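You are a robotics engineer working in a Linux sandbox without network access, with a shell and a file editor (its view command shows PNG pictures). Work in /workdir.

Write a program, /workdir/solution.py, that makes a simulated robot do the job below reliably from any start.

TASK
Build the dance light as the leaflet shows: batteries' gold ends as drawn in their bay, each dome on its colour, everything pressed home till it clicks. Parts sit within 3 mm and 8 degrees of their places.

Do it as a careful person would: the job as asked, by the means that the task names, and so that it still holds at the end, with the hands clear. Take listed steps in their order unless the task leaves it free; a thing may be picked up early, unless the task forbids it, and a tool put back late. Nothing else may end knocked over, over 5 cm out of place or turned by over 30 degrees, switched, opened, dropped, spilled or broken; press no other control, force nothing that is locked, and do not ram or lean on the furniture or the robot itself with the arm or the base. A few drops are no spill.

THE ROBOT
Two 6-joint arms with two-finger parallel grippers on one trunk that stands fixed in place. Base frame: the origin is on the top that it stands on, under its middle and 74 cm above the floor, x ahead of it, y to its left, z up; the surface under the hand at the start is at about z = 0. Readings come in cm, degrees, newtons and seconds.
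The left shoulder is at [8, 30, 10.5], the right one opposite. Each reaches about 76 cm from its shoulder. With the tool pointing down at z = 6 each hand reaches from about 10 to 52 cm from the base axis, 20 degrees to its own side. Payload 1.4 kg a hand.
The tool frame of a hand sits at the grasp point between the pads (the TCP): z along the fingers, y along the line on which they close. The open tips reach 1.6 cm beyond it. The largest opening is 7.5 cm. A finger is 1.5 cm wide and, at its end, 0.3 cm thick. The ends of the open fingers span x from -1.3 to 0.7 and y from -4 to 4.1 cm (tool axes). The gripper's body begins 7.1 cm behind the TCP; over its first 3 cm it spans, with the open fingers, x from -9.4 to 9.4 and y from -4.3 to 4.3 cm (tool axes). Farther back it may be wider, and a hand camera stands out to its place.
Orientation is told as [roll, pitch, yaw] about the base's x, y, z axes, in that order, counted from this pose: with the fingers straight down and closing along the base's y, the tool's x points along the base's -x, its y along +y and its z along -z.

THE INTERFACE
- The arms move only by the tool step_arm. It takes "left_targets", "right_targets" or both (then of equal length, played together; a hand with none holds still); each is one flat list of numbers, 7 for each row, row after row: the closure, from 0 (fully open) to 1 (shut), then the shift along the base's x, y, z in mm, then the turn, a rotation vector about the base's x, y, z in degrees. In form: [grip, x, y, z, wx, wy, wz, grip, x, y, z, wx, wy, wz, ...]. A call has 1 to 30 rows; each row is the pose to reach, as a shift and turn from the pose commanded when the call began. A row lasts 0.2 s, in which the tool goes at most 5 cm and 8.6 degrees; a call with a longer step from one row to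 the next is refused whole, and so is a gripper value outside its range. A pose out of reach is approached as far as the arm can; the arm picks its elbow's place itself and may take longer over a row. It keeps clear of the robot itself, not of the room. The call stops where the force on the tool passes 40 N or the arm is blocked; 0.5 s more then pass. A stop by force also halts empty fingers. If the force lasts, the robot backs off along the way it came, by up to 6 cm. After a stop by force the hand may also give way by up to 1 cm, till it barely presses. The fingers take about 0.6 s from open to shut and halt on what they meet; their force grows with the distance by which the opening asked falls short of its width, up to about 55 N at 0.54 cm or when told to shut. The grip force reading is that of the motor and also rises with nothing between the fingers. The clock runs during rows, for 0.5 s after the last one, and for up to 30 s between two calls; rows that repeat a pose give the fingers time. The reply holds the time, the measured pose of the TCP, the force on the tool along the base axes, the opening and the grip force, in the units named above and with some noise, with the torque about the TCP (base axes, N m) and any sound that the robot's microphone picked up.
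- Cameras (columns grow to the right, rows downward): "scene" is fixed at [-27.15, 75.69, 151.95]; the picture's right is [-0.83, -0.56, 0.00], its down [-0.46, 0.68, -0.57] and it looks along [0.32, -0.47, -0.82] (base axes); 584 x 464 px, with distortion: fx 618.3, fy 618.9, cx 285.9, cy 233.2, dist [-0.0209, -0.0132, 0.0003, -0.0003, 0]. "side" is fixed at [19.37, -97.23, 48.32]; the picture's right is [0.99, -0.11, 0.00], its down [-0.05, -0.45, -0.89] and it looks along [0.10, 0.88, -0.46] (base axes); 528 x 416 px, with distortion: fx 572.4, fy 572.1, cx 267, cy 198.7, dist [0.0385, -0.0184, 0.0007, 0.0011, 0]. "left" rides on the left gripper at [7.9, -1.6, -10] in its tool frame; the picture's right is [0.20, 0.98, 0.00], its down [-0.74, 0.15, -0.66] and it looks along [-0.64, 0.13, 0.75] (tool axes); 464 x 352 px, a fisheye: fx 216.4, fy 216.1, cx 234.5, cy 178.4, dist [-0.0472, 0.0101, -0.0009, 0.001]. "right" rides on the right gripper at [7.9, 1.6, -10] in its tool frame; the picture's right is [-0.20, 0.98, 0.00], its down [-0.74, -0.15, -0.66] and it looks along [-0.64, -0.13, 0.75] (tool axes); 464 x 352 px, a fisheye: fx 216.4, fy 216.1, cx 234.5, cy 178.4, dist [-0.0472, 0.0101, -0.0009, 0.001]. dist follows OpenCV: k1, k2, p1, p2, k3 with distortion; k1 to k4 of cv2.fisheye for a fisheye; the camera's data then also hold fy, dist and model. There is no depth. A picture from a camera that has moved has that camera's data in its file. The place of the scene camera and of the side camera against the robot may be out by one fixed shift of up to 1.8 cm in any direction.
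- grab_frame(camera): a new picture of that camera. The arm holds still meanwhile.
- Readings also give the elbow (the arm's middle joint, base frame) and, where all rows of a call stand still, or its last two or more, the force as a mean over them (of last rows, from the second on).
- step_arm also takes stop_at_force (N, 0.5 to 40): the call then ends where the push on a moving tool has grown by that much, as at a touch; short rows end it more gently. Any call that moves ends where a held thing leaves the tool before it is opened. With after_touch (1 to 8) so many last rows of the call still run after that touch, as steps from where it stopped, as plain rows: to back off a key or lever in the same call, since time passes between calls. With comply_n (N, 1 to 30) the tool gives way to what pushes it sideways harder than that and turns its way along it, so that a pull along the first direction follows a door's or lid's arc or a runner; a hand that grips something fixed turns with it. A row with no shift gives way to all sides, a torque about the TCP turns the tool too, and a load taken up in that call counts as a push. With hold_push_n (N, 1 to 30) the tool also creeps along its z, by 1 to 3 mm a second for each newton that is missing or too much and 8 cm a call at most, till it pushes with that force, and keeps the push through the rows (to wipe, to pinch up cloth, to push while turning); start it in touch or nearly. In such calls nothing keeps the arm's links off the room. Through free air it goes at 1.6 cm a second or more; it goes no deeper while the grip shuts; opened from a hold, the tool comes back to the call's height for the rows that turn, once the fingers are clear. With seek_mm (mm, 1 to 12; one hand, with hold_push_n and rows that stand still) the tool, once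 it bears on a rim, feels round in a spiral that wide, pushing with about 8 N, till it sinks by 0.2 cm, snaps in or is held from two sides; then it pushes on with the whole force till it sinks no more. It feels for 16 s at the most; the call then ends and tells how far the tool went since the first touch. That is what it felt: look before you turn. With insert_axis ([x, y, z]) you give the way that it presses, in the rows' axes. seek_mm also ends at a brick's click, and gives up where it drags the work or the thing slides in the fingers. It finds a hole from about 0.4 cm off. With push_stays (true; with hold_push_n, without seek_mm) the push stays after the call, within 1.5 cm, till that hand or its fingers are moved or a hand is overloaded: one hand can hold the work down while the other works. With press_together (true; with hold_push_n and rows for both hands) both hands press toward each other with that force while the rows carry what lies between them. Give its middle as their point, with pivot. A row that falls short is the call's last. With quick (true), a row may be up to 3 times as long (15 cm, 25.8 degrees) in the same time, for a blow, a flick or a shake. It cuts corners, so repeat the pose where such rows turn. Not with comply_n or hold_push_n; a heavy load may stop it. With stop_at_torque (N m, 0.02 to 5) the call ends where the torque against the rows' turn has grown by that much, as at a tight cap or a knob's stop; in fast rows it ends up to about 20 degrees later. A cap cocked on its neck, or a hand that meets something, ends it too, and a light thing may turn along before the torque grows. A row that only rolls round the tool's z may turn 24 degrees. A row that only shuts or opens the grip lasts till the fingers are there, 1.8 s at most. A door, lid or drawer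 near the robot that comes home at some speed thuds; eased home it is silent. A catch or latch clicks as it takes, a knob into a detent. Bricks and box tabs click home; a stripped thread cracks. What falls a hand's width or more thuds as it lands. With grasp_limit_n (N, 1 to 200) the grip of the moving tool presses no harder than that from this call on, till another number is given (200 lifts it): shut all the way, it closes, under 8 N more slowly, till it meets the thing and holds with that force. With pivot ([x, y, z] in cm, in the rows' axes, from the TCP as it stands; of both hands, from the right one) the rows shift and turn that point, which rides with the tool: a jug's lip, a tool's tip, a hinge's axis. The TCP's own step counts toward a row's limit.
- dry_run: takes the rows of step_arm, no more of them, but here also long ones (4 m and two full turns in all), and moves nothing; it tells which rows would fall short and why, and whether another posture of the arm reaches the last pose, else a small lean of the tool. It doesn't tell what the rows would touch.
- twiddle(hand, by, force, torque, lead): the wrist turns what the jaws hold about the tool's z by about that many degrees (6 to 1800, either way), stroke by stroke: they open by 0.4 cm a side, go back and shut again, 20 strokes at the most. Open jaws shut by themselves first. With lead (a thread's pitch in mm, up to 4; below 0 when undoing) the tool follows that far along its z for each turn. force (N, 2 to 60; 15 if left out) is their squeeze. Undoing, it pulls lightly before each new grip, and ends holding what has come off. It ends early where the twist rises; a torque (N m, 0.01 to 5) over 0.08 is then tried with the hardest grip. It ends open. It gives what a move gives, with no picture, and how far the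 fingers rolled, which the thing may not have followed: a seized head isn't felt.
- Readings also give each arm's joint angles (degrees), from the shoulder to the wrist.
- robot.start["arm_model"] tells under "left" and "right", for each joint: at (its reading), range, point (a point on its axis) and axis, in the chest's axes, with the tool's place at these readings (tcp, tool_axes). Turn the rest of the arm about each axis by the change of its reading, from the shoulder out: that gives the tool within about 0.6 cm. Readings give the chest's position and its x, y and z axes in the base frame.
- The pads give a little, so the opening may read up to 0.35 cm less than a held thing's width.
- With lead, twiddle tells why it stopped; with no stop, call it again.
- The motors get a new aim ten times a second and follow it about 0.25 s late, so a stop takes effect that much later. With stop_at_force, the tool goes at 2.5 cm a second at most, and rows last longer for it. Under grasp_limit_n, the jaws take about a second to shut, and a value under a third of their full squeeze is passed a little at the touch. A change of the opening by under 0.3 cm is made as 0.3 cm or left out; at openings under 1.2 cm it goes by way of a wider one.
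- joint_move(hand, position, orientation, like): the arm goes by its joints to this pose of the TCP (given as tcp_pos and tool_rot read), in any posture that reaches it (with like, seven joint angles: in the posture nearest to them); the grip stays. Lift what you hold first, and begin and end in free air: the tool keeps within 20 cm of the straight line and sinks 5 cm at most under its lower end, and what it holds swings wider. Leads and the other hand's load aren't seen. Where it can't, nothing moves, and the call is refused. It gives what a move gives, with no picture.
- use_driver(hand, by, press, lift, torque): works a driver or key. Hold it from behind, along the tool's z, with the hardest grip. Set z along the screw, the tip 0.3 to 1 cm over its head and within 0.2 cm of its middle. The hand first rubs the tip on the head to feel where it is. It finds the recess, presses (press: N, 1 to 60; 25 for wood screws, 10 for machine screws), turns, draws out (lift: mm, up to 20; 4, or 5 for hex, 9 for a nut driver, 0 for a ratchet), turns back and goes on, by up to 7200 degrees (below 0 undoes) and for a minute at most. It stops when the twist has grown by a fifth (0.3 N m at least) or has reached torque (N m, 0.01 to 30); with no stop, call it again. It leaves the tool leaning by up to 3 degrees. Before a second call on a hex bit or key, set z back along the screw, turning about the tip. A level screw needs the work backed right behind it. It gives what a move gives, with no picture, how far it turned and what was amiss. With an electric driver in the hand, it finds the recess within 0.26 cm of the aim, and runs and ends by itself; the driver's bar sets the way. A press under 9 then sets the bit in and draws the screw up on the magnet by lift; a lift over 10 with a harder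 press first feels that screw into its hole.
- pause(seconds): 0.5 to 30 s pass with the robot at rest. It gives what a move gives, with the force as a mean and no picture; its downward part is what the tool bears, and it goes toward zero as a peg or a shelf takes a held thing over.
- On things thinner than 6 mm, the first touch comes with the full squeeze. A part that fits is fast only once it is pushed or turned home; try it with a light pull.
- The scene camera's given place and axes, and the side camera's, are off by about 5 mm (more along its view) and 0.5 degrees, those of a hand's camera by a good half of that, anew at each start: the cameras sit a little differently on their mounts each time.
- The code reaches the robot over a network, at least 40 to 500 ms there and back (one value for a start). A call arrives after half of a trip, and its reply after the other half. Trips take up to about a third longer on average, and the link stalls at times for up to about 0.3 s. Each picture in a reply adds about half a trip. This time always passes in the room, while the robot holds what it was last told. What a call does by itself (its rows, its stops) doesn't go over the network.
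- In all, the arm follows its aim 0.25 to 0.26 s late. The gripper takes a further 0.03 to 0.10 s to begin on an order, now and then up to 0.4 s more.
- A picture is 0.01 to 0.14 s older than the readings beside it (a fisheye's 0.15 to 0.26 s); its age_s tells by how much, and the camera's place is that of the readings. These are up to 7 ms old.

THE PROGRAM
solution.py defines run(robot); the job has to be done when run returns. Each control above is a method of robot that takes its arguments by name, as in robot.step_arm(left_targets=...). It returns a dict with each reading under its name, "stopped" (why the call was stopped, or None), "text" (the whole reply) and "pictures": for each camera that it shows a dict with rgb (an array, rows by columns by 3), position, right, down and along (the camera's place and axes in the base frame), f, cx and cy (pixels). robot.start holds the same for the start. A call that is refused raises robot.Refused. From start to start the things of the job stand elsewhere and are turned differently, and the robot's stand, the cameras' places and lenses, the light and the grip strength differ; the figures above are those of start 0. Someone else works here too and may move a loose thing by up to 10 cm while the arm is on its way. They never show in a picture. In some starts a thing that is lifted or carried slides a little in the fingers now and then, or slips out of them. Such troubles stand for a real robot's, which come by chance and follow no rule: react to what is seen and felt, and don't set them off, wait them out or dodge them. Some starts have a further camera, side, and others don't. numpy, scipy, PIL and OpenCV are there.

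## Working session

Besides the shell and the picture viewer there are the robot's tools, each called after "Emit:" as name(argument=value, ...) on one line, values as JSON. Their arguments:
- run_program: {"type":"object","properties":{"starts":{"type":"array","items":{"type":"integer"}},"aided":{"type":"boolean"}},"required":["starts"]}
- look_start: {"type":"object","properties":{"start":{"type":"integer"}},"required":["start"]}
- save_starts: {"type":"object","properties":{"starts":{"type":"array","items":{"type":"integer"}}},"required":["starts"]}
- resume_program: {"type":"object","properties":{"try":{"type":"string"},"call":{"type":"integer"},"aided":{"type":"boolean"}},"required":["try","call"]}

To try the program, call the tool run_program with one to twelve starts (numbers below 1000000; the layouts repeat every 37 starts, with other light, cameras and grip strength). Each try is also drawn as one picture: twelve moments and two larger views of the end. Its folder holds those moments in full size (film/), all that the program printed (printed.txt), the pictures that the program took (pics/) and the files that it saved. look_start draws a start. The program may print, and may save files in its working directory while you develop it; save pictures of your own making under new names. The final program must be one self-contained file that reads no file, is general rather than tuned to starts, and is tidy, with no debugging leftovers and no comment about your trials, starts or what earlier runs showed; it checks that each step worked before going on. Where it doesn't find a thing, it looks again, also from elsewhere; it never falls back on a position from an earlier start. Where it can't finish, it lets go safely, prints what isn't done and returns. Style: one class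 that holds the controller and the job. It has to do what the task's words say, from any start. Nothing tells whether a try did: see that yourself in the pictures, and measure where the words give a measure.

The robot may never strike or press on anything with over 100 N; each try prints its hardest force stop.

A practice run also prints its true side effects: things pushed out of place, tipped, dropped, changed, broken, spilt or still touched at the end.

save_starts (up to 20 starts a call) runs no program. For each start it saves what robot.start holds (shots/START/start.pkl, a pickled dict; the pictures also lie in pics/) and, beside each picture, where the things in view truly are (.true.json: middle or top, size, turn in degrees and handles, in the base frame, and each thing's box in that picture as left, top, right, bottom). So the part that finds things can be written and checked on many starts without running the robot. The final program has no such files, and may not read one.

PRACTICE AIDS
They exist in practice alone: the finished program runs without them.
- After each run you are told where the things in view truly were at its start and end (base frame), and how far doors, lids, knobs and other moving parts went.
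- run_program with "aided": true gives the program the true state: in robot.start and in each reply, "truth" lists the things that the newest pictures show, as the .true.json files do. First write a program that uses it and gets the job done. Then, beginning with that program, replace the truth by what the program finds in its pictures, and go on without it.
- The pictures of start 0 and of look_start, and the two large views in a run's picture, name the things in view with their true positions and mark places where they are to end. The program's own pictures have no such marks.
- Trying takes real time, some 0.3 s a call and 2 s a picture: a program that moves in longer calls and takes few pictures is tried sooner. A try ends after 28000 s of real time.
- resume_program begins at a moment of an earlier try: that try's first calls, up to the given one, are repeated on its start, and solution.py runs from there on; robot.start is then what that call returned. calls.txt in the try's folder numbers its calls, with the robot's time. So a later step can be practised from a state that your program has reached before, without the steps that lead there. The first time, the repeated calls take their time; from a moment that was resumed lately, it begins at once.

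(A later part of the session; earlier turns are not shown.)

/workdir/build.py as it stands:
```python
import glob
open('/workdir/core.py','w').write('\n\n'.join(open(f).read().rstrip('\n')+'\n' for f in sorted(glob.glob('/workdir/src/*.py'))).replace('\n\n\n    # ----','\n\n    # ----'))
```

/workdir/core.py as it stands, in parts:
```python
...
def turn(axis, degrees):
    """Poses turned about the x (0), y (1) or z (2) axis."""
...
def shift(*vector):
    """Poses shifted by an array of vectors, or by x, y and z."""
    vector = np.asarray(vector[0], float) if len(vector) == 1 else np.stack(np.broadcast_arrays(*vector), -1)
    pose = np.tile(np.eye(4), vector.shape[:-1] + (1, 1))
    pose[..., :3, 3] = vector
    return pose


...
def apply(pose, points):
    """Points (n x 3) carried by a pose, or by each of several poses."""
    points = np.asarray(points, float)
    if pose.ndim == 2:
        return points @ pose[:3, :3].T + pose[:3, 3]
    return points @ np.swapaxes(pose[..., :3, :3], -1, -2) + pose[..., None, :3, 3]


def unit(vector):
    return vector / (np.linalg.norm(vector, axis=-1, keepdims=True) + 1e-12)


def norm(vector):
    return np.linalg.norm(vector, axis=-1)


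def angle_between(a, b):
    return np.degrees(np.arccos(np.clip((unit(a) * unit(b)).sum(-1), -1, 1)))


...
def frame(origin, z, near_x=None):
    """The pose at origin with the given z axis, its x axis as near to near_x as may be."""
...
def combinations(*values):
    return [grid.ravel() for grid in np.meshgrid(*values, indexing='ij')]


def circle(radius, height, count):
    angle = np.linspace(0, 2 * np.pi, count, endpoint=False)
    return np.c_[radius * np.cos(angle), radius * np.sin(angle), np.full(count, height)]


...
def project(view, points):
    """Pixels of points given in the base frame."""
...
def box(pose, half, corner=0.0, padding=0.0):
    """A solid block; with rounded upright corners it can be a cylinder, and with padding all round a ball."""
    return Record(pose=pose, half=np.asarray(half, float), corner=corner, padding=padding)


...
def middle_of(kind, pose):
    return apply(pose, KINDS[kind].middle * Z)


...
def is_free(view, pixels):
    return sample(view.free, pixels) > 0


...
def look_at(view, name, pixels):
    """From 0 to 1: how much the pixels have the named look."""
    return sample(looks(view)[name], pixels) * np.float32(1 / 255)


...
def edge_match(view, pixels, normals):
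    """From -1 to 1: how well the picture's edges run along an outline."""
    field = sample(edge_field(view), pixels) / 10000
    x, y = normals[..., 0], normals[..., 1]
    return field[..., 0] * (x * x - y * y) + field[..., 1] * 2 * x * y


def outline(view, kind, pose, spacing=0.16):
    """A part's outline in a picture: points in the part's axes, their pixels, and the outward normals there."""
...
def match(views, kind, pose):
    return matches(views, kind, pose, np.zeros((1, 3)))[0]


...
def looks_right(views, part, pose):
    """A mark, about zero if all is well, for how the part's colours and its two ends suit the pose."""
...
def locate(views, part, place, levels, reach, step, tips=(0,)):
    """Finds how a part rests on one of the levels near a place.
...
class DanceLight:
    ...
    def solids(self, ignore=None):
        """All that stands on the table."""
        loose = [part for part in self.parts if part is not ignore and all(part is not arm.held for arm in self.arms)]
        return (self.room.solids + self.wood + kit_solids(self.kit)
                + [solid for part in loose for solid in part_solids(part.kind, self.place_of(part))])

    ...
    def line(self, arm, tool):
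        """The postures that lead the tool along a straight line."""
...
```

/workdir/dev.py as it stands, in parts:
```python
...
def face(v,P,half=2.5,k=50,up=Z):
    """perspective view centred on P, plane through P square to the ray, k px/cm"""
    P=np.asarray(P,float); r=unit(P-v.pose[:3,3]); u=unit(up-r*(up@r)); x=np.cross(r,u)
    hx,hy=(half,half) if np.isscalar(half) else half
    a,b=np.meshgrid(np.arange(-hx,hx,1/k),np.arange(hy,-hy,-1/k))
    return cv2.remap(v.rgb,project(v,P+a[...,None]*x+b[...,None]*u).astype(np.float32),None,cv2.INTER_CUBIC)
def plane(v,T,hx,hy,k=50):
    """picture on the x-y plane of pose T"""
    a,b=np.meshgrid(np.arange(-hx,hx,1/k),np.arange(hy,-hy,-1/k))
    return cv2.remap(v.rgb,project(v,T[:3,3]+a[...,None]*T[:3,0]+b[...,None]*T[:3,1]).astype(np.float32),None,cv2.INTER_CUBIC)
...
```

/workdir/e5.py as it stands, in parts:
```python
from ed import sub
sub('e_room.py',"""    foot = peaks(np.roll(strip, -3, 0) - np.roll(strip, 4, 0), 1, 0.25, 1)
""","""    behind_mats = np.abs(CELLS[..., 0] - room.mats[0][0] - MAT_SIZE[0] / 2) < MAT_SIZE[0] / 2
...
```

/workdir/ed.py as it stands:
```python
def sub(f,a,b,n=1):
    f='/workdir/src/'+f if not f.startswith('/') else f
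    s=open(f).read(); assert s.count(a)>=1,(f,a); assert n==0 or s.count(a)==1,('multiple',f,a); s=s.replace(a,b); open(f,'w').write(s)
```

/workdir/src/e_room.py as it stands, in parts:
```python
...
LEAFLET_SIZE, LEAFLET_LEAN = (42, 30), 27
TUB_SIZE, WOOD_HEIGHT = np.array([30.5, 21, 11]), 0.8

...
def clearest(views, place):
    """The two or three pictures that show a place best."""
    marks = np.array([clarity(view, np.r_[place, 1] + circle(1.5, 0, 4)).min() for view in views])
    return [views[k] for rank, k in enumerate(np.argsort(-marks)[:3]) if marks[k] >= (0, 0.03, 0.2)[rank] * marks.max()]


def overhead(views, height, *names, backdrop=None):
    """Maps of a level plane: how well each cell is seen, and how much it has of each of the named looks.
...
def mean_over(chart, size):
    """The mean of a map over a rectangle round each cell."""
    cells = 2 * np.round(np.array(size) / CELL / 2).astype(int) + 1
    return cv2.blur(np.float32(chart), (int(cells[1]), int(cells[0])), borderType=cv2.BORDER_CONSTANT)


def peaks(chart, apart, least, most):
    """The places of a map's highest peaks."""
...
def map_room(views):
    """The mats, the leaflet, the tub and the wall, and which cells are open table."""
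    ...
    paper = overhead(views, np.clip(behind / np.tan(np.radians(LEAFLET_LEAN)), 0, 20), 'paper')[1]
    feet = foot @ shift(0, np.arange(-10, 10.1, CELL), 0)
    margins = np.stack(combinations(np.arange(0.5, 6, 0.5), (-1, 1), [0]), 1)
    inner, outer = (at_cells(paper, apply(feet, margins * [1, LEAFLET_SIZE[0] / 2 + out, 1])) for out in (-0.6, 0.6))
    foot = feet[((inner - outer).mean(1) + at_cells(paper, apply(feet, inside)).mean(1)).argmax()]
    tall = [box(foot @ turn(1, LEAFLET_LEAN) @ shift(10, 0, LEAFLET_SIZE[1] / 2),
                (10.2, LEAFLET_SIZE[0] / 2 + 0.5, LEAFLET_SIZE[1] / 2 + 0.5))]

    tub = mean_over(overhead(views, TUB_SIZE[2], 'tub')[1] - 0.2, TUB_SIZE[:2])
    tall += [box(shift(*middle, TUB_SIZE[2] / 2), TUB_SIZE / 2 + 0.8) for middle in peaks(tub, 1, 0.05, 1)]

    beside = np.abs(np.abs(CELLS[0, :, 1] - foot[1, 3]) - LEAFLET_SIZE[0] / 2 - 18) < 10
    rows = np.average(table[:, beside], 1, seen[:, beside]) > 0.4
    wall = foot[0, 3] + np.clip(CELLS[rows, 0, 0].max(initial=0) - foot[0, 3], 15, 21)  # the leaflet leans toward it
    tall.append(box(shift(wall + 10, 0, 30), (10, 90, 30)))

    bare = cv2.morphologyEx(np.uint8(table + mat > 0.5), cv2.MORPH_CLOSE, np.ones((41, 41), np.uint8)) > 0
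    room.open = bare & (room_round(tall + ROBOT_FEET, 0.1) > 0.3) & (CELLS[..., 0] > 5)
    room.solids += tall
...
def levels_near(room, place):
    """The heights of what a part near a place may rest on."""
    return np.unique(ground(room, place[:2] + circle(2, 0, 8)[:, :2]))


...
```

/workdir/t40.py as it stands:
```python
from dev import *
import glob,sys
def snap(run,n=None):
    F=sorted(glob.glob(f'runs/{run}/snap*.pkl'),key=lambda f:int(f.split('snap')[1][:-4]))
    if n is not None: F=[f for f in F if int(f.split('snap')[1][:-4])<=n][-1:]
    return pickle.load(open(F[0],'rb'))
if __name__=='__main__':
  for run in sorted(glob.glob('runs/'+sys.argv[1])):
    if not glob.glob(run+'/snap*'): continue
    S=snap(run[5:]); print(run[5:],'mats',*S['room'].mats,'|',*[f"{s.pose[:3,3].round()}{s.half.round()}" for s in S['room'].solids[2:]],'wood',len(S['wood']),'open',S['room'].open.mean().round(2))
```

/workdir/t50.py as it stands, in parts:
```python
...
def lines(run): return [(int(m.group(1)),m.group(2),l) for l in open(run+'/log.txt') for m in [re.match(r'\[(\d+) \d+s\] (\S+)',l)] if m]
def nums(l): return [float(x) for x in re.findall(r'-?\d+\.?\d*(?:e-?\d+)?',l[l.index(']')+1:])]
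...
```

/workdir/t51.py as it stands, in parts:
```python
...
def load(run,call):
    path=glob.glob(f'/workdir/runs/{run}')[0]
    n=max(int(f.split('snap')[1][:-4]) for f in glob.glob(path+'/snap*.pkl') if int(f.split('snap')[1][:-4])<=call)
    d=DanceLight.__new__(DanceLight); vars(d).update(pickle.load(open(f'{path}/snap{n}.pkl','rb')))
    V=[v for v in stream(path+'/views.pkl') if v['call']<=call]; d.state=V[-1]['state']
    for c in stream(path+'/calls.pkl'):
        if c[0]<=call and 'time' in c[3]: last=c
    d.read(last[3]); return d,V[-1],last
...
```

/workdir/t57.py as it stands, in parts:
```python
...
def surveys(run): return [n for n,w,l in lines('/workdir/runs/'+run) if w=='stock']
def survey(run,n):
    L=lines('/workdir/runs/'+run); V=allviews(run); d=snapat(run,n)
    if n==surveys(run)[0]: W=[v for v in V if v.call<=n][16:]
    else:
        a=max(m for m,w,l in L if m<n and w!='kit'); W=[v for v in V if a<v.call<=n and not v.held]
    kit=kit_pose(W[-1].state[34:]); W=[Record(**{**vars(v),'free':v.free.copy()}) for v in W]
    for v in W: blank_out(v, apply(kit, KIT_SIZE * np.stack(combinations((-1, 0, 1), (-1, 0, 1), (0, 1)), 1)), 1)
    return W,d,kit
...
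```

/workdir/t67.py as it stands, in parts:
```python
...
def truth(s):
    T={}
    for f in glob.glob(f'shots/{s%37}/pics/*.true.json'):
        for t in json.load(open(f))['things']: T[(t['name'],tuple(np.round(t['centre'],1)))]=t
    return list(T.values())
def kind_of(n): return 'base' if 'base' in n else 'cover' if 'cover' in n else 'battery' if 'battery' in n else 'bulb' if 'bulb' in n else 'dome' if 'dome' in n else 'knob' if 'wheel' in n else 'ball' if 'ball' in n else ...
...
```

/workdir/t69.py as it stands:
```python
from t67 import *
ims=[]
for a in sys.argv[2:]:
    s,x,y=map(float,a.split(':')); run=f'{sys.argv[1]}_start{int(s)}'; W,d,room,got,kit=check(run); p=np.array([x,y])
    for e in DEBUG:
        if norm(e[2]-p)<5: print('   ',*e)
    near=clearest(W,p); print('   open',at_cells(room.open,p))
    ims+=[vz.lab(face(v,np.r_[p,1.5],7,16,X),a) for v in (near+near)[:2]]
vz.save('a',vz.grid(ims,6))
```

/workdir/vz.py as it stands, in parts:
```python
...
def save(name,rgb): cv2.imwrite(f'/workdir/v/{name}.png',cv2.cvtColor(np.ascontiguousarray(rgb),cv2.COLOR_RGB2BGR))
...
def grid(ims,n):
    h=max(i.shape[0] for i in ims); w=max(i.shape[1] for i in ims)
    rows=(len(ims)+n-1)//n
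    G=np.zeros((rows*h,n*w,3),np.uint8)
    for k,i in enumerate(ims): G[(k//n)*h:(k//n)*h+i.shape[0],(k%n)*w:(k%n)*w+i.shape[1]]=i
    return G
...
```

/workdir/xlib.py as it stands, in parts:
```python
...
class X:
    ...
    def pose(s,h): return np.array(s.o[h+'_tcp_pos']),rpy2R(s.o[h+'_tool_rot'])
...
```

View /workdir/v/a.png

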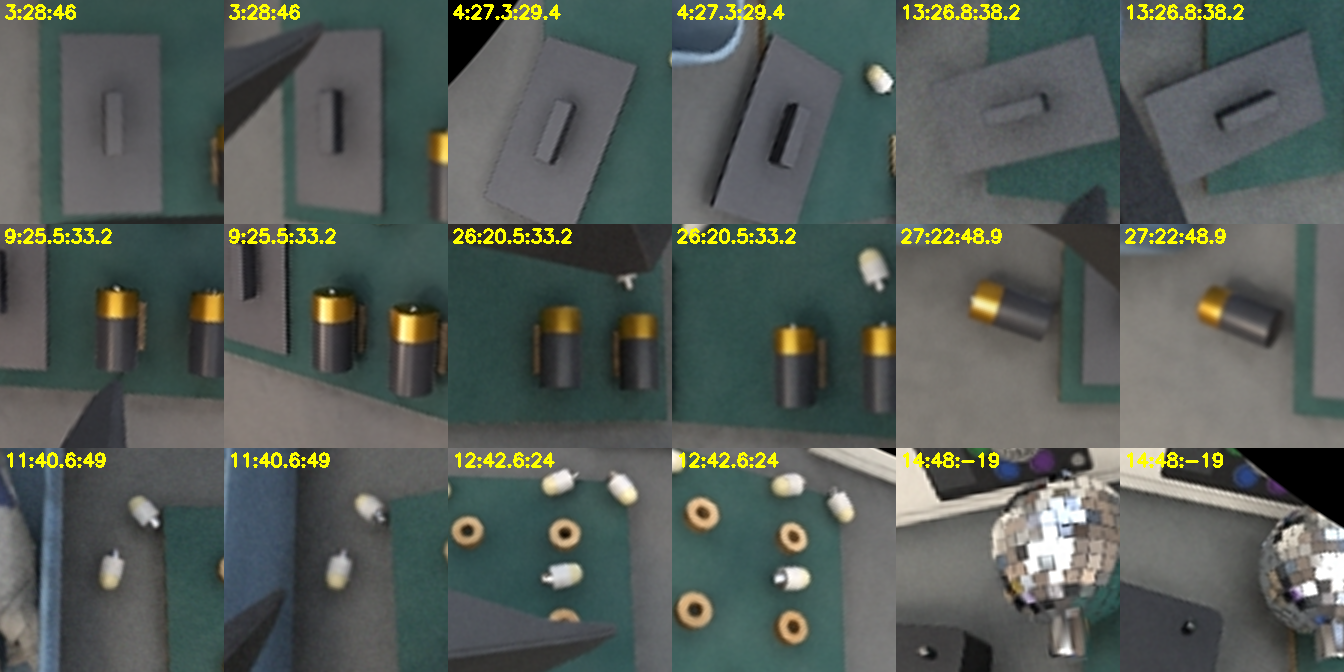

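```bash
cd /workdir; python3 - <<'EOF'
import json,glob,collections
C=collections.Counter()
for f in glob.glob('shots/*/pics/*.true.json'):
    for t in json.load(open(f))['things']: C[t['name']]+=1
print(C)
for t in json.load(open('shots/26/pics/000_scene.true.json'))['things']:
    if 'dome' in t['name']: print(t['name'],t['centre'],t['tilt'])
EOF
cat > t70.py <<'EOF'
from t57 import *
from t41 import mosaic
ims=[]
for s in (11,3,34):
    run=f'031_start{s}'; W,d,kit=survey(run,surveys(run)[0]); c=d.room.solids[3].pose[:3,3]; print(s,c)
    for h in(0,9):
        V=sorted(W,key=lambda v:norm(v.pose[:2,3]-c[:2]-[0,-14]))[:2]
        for v in V[:2]:
            im=plane(v,shift(c[0],c[1]-6,h),22,14,9); 
            for sx in(-1,1): cv2.line(im,(int(198+sx*15.25*9),0),(int(198+sx*15.25*9),300),(255,0,255),1)
            cv2.line(im,(0,int(126+4.5*9)),(400,int(126+4.5*9)),(255,0,255),1)
            ims.append(vz.lab(im,f'{s} h{h} {(v.pose[:3,3]-c*[1,1,0]).round()}'))
vz.save('a',vz.grid(ims,4))
EOF
python3 t70.py
```

```text
Counter({'led bulb': 888, 'battery': 296, 'dance light base': 148, 'battery cover': 148, 'red dome': 148, 'orange dome': 148, 'yellow dome': 148, 'green dome': 148, 'blue dome': 148, 'purple dome': 148})
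red dome [33.1, -28.8, 2.2] 90
orange dome [14.2, -12.6, 1.4] 90
yellow dome [27.9, -12.3, 2.2] 90
green dome [19.1, -12.3, 2.2] 90
blue dome [39.4, -22.8, 2.2] 90
purple dome [13.4, -25.4, 1.4] 90
11 [37.75 60.    5.5 ]
3 [43.25 65.25  5.5 ]
34 [43.  63.   5.5]
```

View /workdir/v/a.png

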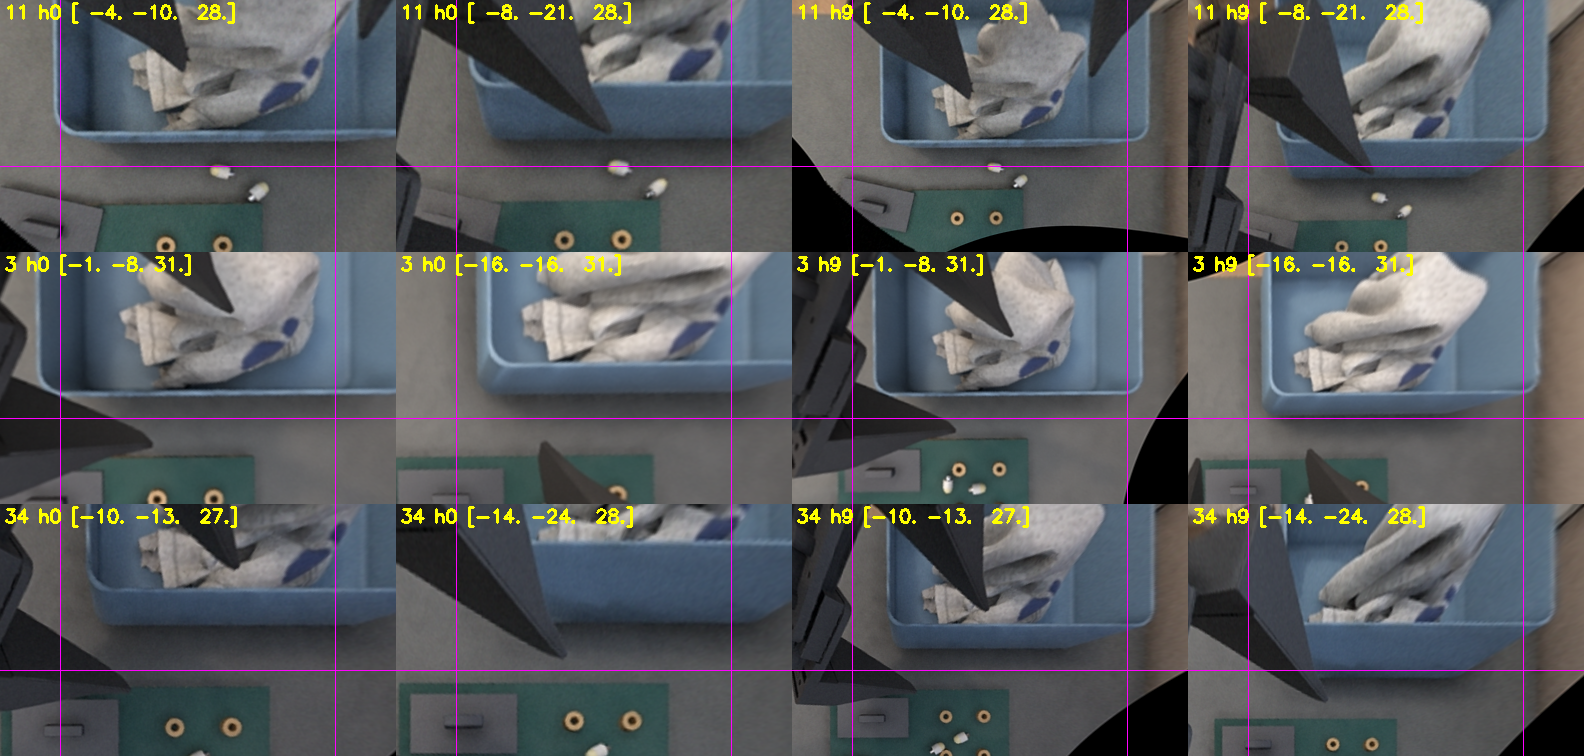

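```bash
cd /workdir; python3 - <<'EOF'
from ed import sub
sub('e_room.py','''    tub = mean_over(overhead(views, TUB_SIZE[2], 'tub')[1] - 0.2, TUB_SIZE[:2])
    tall += [box(shift(*middle, TUB_SIZE[2] / 2), TUB_SIZE / 2 + 0.8) for middle in peaks(tub, 1, 0.05, 1)]
''','''    tub = np.minimum(*(overhead(views, height, 'tub')[1] for height in (0, TUB_SIZE[2])))
    inner, rim, outer = (mean_over(tub, TUB_SIZE[:2] + more) * np.prod(TUB_SIZE[:2] + more) for more in (-4, 0, 4))
    for middle in peaks(rim - 0.7 * inner - 1.5 * (outer - rim), 1, 25, 1):
        tall += [box(shift(*middle, TUB_SIZE[2] / 2), TUB_SIZE / 2 + 0.9, 1.5), box(shift(*middle, TUB_SIZE[2]), HEAP)]
''')
sub('e_room.py',"TUB_SIZE, WOOD_HEIGHT = np.array([30.5, 21, 11]), 0.8","TUB_SIZE, HEAP, WOOD_HEIGHT = np.array([29, 20, 9]), (10, 6.5, 6), 0.8")
EOF
python3 build.py
cat > t70.py <<'EOF'
from t57 import *
ims=[]
for run in sorted(sum([glob.glob('runs/'+g) for g in sys.argv[1:]],[])):
    run=run[5:]; W,d,kit=survey(run,surveys(run)[0]); room=map_room(W); c=room.solids[3].pose[:3,3]; print(run,c[:2]-room.mats[np.argmax(np.array(room.mats)[:,1])],len(room.solids))
    v=min(W,key=lambda v:norm(v.pose[:2,3]-c[:2]-[0,-10]))
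    im=plane(v,shift(c[0],c[1]-4,9),21,16,9); cv2.rectangle(im,(int(189-14.5*9),int(144-14*9)),(int(189+14.5*9),int(144+6*9)),(255,0,255),1)
    ims.append(vz.lab(im,run))
vz.save('a',vz.grid(ims,4))
EOF
python3 t70.py '031*'
```

```text
031_start10 [10.  28.5] 6
031_start11 [10.5 27. ] 6
031_start12 [11. 27.] 6
031_start13 [11. 28.] 6
031_start14 [10.5  27.75] 6
031_start26 [11.   27.25] 6
031_start27 [11.25 27.25] 6
031_start3 [10.5 27. ] 6
031_start34 [10.   27.25] 6
031_start4 [10.   27.25] 6
031_start6 [10.5  27.25] 6
031_start9 [10.75 27.25] 6
```

View /workdir/v/a.png

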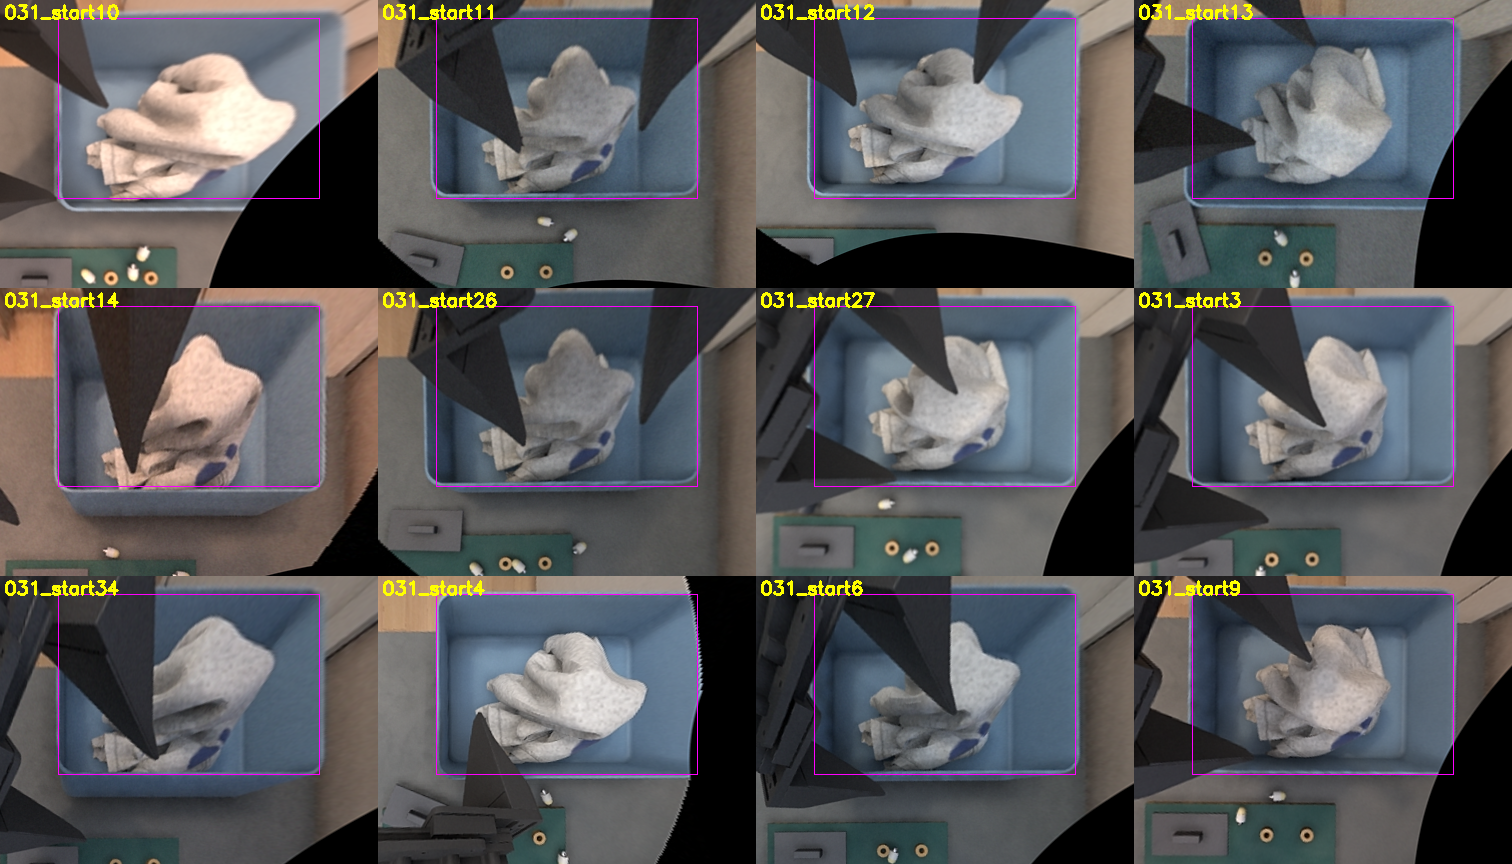

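```bash
cd /workdir; python3 - <<'EOF'
from ed import sub
sub('e_room.py',"np.array([29, 20, 9])","np.array([30, 21, 9])")
EOF
python3 build.py
cat > t71.py <<'EOF'
from t67 import *
for s in (3,9,10,26,27,12):
    run=f'031_start{s}'; W,d,kit=survey(run,surveys(run)[0])
    for t in truth(s):
        if t['name']=='battery':
            p=np.array(t['centre']); near=clearest(W,p[:2]); part=Record(kind='battery',colour=None)
            pose,fit,_=locate(near,part,p,levels_near(d.room,p),1.2,15)
            r=[locate([v],part,p,levels_near(d.room,p),1.2,15) for v in near]
            cs=[]
            for v,(q,_,_) in zip(near,r):
                px=project(v,apply(q,[[0,0,1.5],[0,0,-1]])); cs.append((look_at(v,'gold',px)[0],look_at(v,'grey',px)[1]))
            print(s,p[:2],'%.2f m%.2f l%.2f'%(fit,match(near,'battery',pose),looks_right(near,part,pose)),[f'{v.arm[0]} {f:.2f} {(q[:2,3]-pose[:2,3])}' for v,(q,f,_) in zip(near,r)],np.array(cs).ravel())
EOF
python3 t71.py; grep -h -A1 "===== battery" runs/031*/log.txt | grep inspect | awk '{print $(NF-1)}' | tr '\n' ' '
```

```text
3 [25.5 38.2] 0.58 m0.58 l-0.00 ['l 0.63 [-0.03  0.1 ]', 'l 0.53 [-0.01 -0.04]', 'l 0.57 [ 0.04 -0.05]'] [1. 1. 1. 1. 1. 1.]
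3 [25.5 32.6] 0.62 m0.64 l-0.02 ['l 0.62 [-0.01  0.02]', 'l 0.65 [-0.02  0.01]', 'l 0.55 [ 0.16 -0.2 ]'] [1. 1. 1. 1. 1. 1.]
9 [25.5 33.2] 0.53 m0.57 l-0.04 ['l 0.55 [-0.08 -0.07]', 'l 0.50 [ 0.09 -0.48]'] [1. 1. 1. 1.]
9 [25.5 27.6] 0.54 m0.54 l-0.00 ['l 0.61 [0.01 0.16]', 'l 0.59 [-0.11 -0.12]', 'l 0.53 [ 0.13 -0.03]'] [1. 1. 1. 1. 1. 1.]
10 [25.5 18.2] 0.55 m0.58 l-0.03 ['l 0.61 [0.12 0.01]', 'l 0.49 [-0.53 -0.02]', 'l 0.46 [ 0.   -0.01]'] [1. 1. 0. 1. 1. 1.]
10 [25.5 12.6] 0.52 m0.54 l-0.02 ['l 0.65 [ 0.06 -0.02]', 'l 0.43 [-0.48 -0.08]', 'l 0.56 [-0.05  0.03]'] [1.   1.   0.41 1.   1.   1.  ]
26 [20.5 33.2] 0.13 m0.34 l-0.21 ['l 0.60 [ 0.02 -0.04]', 'l 0.49 [-0.79 -1.63]'] [1. 1. 1. 1.]
26 [20.5 27.6] 0.35 m0.46 l-0.10 ['l 0.51 [-0.6  -1.49]', 'l 0.60 [-0.17 -0.06]', 'l 0.63 [ 0.08 -0.04]'] [1. 1. 1. 1. 1. 1.]
27 [20.5 33.2] 0.56 m0.57 l-0.00 ['l 0.53 [-0.05 -0.03]', 'l 0.51 [-0.66  0.1 ]'] [1.   1.   0.56 1.  ]
27 [22.  48.9] 0.31 m0.36 l-0.05 ['l 0.24 [-0.12 -0.11]', 'l 0.64 [-0.04 -0.59]'] [0. 1. 1. 1.]
12 [25.5 28.2] 0.53 m0.54 l-0.01 ['l 0.56 [0.12 0.38]', 'l 0.59 [-0.04  0.06]'] [1. 1. 1. 1.]
12 [28.1 22.8] 0.38 m0.46 l-0.08 ['l 0.42 [0.07 0.12]', 'l 0.58 [-0.05 -0.2 ]'] [1. 1. 1. 1.]
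0.64 0.55 0.56 0.65 0.54 0.61 0.5 0.47 0.74 0.63 0.54 0.57 0.39 0.53 0.57 0.49 0.5 0.56 0.66 0.75 0.56 0.57 0.51 0.63 0.54 0.56 0.69 0.62 0.21 0.63 
```

```bash
cd /workdir; cat > t72.py <<'EOF'
from t67 import *
def draw(v,kind,pose,half=7,k=16):
    P=middle_of(kind,pose); im=face(v,P,half,k); r=unit(P-v.pose[:3,3]); u=unit(Z-r*r[2]); x=np.cross(r,u)
    pts=apply(pose,outline(v,kind,pose).points); d=pts-v.pose[:3,3]; h=v.pose[:3,3]+d*(norm(P-v.pose[:3,3])/(d@r))[:,None]-P
    for a,b in zip(h@x,h@u): cv2.circle(im,(int(round((a+half)*k)),int(round((half-b)*k))),1,(255,0,255),-1)
    return im
if __name__=='__main__':
  ims=[]; S=[]
  for s,x,y in ((10,48,-43),(11,40,-18),(13,48,-26),(14,48,-24),(26,46,-12),(27,46,-14),(34,45,-5)):
    run=f'031_start{s}'; W,d,kit=survey(run,surveys(run)[0]); p=np.array([x,y]); near=clearest(W,p); part=Record(kind='ball',colour=None)
    pose,fit,lead=locate(near,part,p,levels_near(d.room,p),2.4,30); print(s,pose[:3,3],pose[:3,2],fit,lead)
    ims+=[vz.lab(draw(v,'ball',pose),f'{s} {match([v],"ball",pose):.2f}') for v in (near*3)[:3]]
  vz.save('a',vz.grid(ims[0::3]+ims[1::3]+ims[2::3],7))
EOF
python3 t72.py
```

```text
10 [ 48.66 -42.92   3.81] [ 0.78  0.39 -0.49] 0.34906891088560354 0.07776825000393539
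11 [ 40.04 -18.19   4.53] [-0.42 -0.77 -0.48] 0.3140085419175282 0.0295315639718417
13 [ 48.4  -26.22   4.57] [ 0.42  0.77 -0.48] 0.42642454698270305 0.007361562118758713
14 [ 47.23 -23.88   3.73] [-0.76 -0.44 -0.49] 0.2780354962499645 0.08609839705437655
26 [ 45.03 -12.42   3.82] [ 0.76 -0.45 -0.48] 0.3819447392318209 0.05662395340800447
27 [ 45.26 -14.09   4.62] [ 0.02 -0.88 -0.47] 0.5308852385162084 0.1284837159088788
34 [44.93 -4.96  4.51] [-0.01  0.87 -0.49] 0.3673996653447936 0.002402099840345673
```

View /workdir/v/a.png

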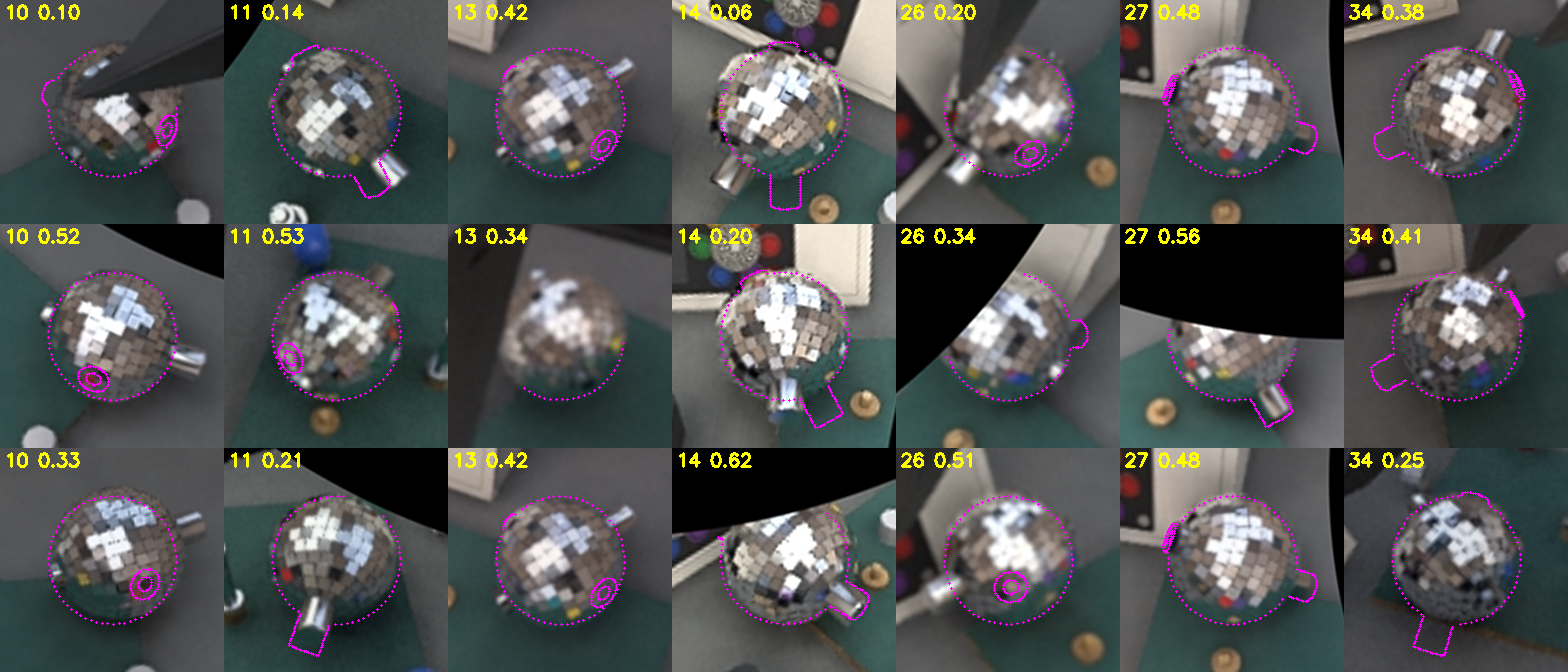

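```bash
cd /workdir; cat > t73.py <<'EOF'
from t72 import *
def globe_marks(view, centres):
    """How well a globe at each of the centres suits a picture."""
    ring = apply(frame(np.zeros(3), centres[0] - view.pose[:3, 3]), circle(1, 0, 60))
    inner, rim, outer = (project(view, centres[:, None] + radius * ring) for radius in (3.3, 3.97, 4.6))
    marks = edge_match(view, rim, unit(outer - inner)) + 0.5 * (look_at(view, 'glitter', inner) - look_at(view, 'glitter', outer))
    return (marks * is_free(view, rim)).mean(1)

def stub_marks(view, centre, ways):
    """How well a stub that points each of the ways from the globe's centre suits a picture."""
    eye = unit(view.pose[:3, 3] - centre)
    height, side = combinations((4.3, 4.7, 5.1, 5.5), (-0.95, -0.45, 0, 0.45, 0.95))
    offsets = height[:, None] * ways[:, None] + side[:, None] * unit(np.cross(ways, eye))[:, None]
    pixels = project(view, centre + offsets)
    normals = unit(pixels[:, -1:] - pixels[:, -5:-4])
    clear = norm(np.cross(unit(centre + offsets - view.pose[:3, 3]), centre - view.pose[:3, 3])) > 4.1
    weight = np.where(clear, 1, 0.3 * (offsets @ eye > 0)) * is_free(view, pixels) * np.where(abs(side) > 0.9, 1, 0.5)
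    return (weight * (edge_match(view, pixels, normals) - 0.2)).mean(1) * norm(np.cross(ways, eye))

def locate_ball(views, place, levels, reach):
    steps = np.arange(-1, 1.01, 0.1)
    centres = np.stack(combinations(place[0] + reach * steps, place[1] + reach * steps, np.unique(levels[:, None] + [3.78, 4.53])), 1)
    marks = sum(globe_marks(view, centres) for view in views)
    centre, fit = centres[marks.argmax()], marks.max() / len(views)
    count = np.arange(4500)
    ways = (turn(2, 137.508 * count) @ turn(1, np.degrees(np.arccos(1 - 1.52 * count / len(count)))))[:, :3, 2]
    marks, aligned = 0, []
    for view in views:
        nudges = apply(frame(np.zeros(3), centre - view.pose[:3, 3]), np.stack(combinations(steps, steps, [0]), 1))
        nudge = nudges[(globe_marks(view, centre + nudges) - 0.1 * norm(nudges) ** 2).argmax()]
        marks = marks + stub_marks(view, centre + nudge, ways)
    way = ways[marks.argmax()]
    return frame(centre, way), fit, marks.max() - marks[angle_between(ways, way) > 25].max(), marks.max()
if __name__=='__main__':
  ims=[]; S=[]
  for s,x,y in ((10,48,-43),(11,40,-18),(13,48,-26),(14,48,-24),(26,46,-12),(27,46,-14),(34,45,-5),(3,44,-9)):
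    run=f'031_start{s}'; W,d,kit=survey(run,surveys(run)[0]); p=np.array([x,y]); near=clearest(W,p); part=Record(kind='ball',colour=None)
    t=time.time(); pose,fit,lead,mk=locate_ball(near,p,levels_near(d.room,p),2.4); print(s,pose[:3,3],pose[:3,2],np.array([fit,lead,mk,time.time()-t]))
    ims+=[vz.lab(draw(v,'ball',pose,k=14),f'{s} {match([v],"ball",pose):.2f}') for v in (near*3)[:3]]
  vz.save('a',vz.grid(ims[0::3]+ims[1::3]+ims[2::3],8))
EOF
python3 t73.py
```

```text
10 [ 48.48 -43.24   4.53] [ 0.4  -0.92  0.02] [0.55 0.1  0.47 0.74]
11 [ 40.   -18.24   4.58] [-0.31 -0.93  0.2 ] [0.54 0.28 0.47 0.6 ]
13 [ 48.24 -26.24   4.58] [ 0.86 -0.51  0.08] [0.39 0.05 0.17 0.5 ]
14 [ 46.56 -23.76   4.58] [-1.   -0.01  0.02] [0.44 0.19 0.53 0.69]
26 [ 45.04 -12.48   3.78] [-0.07  1.   -0.01] [0.43 0.06 0.64 0.78]
27 [ 45.28 -14.     4.58] [ 0.12 -0.85 -0.51] [0.45 0.23 0.38 0.47]
34 [44.76 -5.24  4.58] [ 0.77 -0.63  0.13] [0.62 0.4  0.47 0.72]
3 [44.48 -8.52  5.33] [0.07 0.03 1.  ] [0.64 0.02 0.02 0.65]
```

View /workdir/v/a.png

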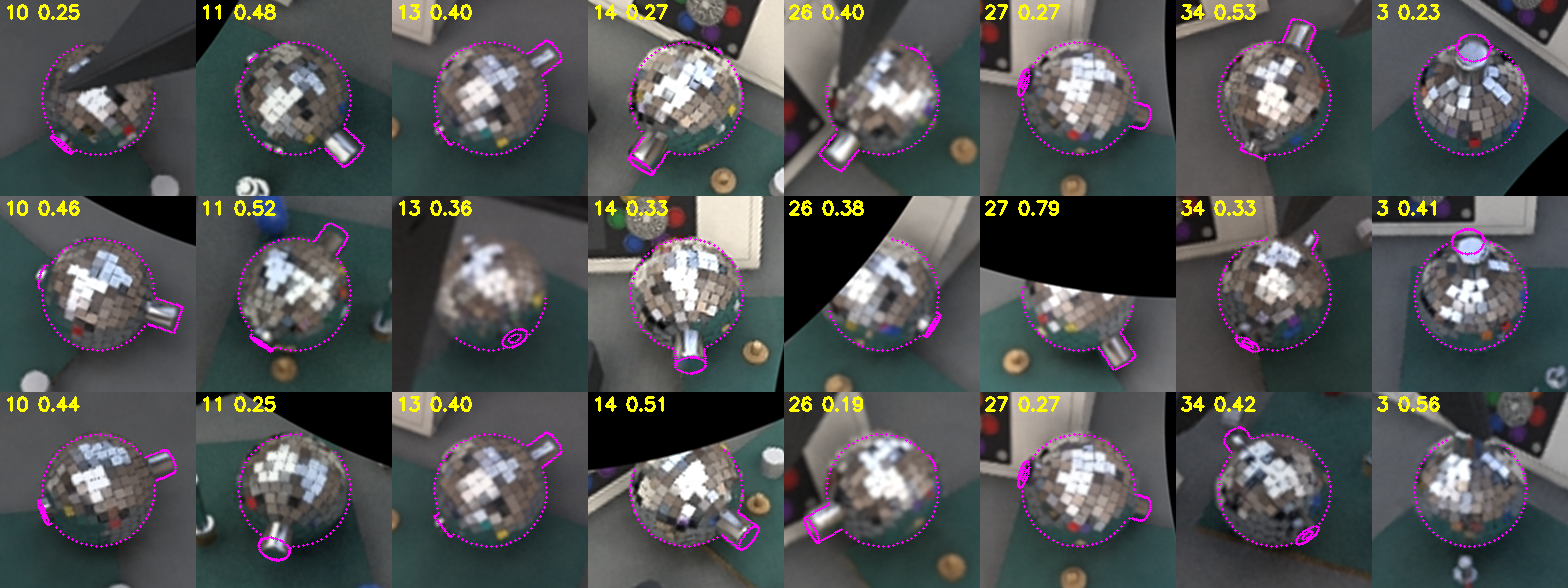

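```bash
cd /workdir; python3 - <<'EOF'
from t67 import *
import collections
C=collections.defaultdict(list)
for s in range(37):
    for t in truth(s):
        k=kind_of(t['name']); 
        if k!='base': C[k].append((round(t['tilt']),round(t['centre'][2],1),s))
for k,L in C.items():
    c=collections.defaultdict(list)
    for t,z,s in L: c[(t,z)].append(s)
    print(k,{a:(len(b) if len(b)>3 else b) for a,b in sorted(c.items())})
EOF
cat t56.py
```

```text
battery {(0, 1.3): 5, (0, 2.1): [12], (8, 2.1): 62, (9, 2.1): [20], (11, 2.1): 4, (17, 2.1): [20]}
cover {(0, 1.7): 36, (11, 1.5): [26]}
bulb {(0, 2.2): [5], (62, 0.9): [27], (73, 0.8): [30], (90, 0.7): 42, (90, 1.5): 173, (108, 0.8): [26], (112, 0.9): [16, 29], (129, 1.0): [19]}
dome {(0, 2.5): [0, 2], (68, 1.9): [30], (69, 1.9): [10, 20, 35], (86, 2.2): [33], (87, 2.2): [7, 34], (88, 2.2): 6, (89, 2.2): [18], (90, 1.4): 85, (90, 2.2): 113, (91, 1.4): [19], (91, 2.2): 5, (110, 1.5): [31], (114, 1.6): [5]}
from t50 import *
for run in sorted(glob.glob('/workdir/runs/'+sys.argv[1])):
    L=lines(run); out=[]; kind=None
    for i,(n,w,l) in enumerate(L):
        if w=='=====': kind=l.split()[3]
        if w=='plan' and kind==sys.argv[2]:
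            j=max(k for k in range(i) if L[k][1]=='inspect'); a=nums(L[j][2])
            nxt=[x for x in L[i+1:] if x[1] in('=====','plan','Setback:')][:1]; end=nxt[0][0] if nxt else 9999
            pk=sum(1 for x in L if x[1]=='peck' and n<x[0]<=end)
            out.append('%d:z%.2f/f%.2f/%s%s'%(n,a[6],a[7],pk if 'True' in l else 'relay','!' if nxt and nxt[0][1]=='Setback:' else ''))
    print(run.split('start')[1],' '.join(out).replace('0.','.').replace('z.00/','').replace('z-.00/',''))
```

```bash
cd /workdir; cat > t74.py <<'EOF'
from t50 import *
import collections
R=collections.defaultdict(list)
for run in sorted(sum([glob.glob('/workdir/runs/'+g) for g in sys.argv[1:]],[])):
    L=lines(run); kind=None
    for i,(n,w,l) in enumerate(L):
        if w=='=====': kind=l.split()[3]
        if w=='inspect' and (i+1==len(L) or L[i+1][1]!='inspect'):
            nxt=[x for x in L[i+1:] if x[1] in('shut','Setback:')][:2]
            ok=len(nxt) and nxt[0][1]=='shut' and not(len(nxt)>1 and 'missed' in nxt[1][2])
            R[kind,bool(ok)].append(nums(l)[7])
for k in sorted(R): print(k,len(R[k]),np.sort(R[k])[:14] if k[1] else np.sort(R[k])[:25],np.median(R[k]))
EOF
python3 t74.py '031*'
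```

```text
('ball', False) 3 [-0.06  0.22  0.42] 0.22
('ball', True) 6 [0.3  0.36 0.47 0.63 0.68 0.74] 0.55
('battery', False) 6 [0.21 0.3  0.34 0.56 0.57 0.57] 0.45000000000000007
('battery', True) 29 [0.44 0.52 0.53 0.55 0.55 0.56 0.56 0.56 0.56 0.56 0.57 0.57 0.57 0.6 ] 0.61
('bulb', False) 51 [-0.62 -0.61 -0.6  -0.42 -0.34  0.14  0.17  0.33  0.4   0.41  0.45  0.61  0.68  0.7   0.72  0.73  0.74  0.74  0.75  0.75  0.77  0.79  0.81  0.82  0.83] 0.84
('bulb', True) 135 [0.38 0.61 0.63 0.64 0.66 0.7  0.73 0.74 0.75 0.75 0.75 0.76 0.76 0.76] 0.93
('cover', False) 2 [0.67 0.7 ] 0.685
('cover', True) 14 [0.47 0.71 0.73 0.77 0.79 0.92 0.95 0.95 0.96 0.98 1.   1.   1.02 1.02] 0.95
('dome', False) 16 [-0.57 -0.45  0.13  0.13  0.24  0.25  0.29  0.34  0.35  0.39  0.45  0.86  0.87  0.88  0.88  0.91] 0.345
('dome', True) 66 [0.77 0.79 0.8  0.81 0.81 0.81 0.82 0.83 0.83 0.84 0.84 0.85 0.86 0.86] 0.9
('knob', False) 2 [0.9  0.93] 0.915
('knob', True) 6 [0.81 0.95 0.97 0.98 0.99 1.01] 0.975
('spindle', True) 5 [0.61 0.68 0.68 0.72 0.73] 0.68
```

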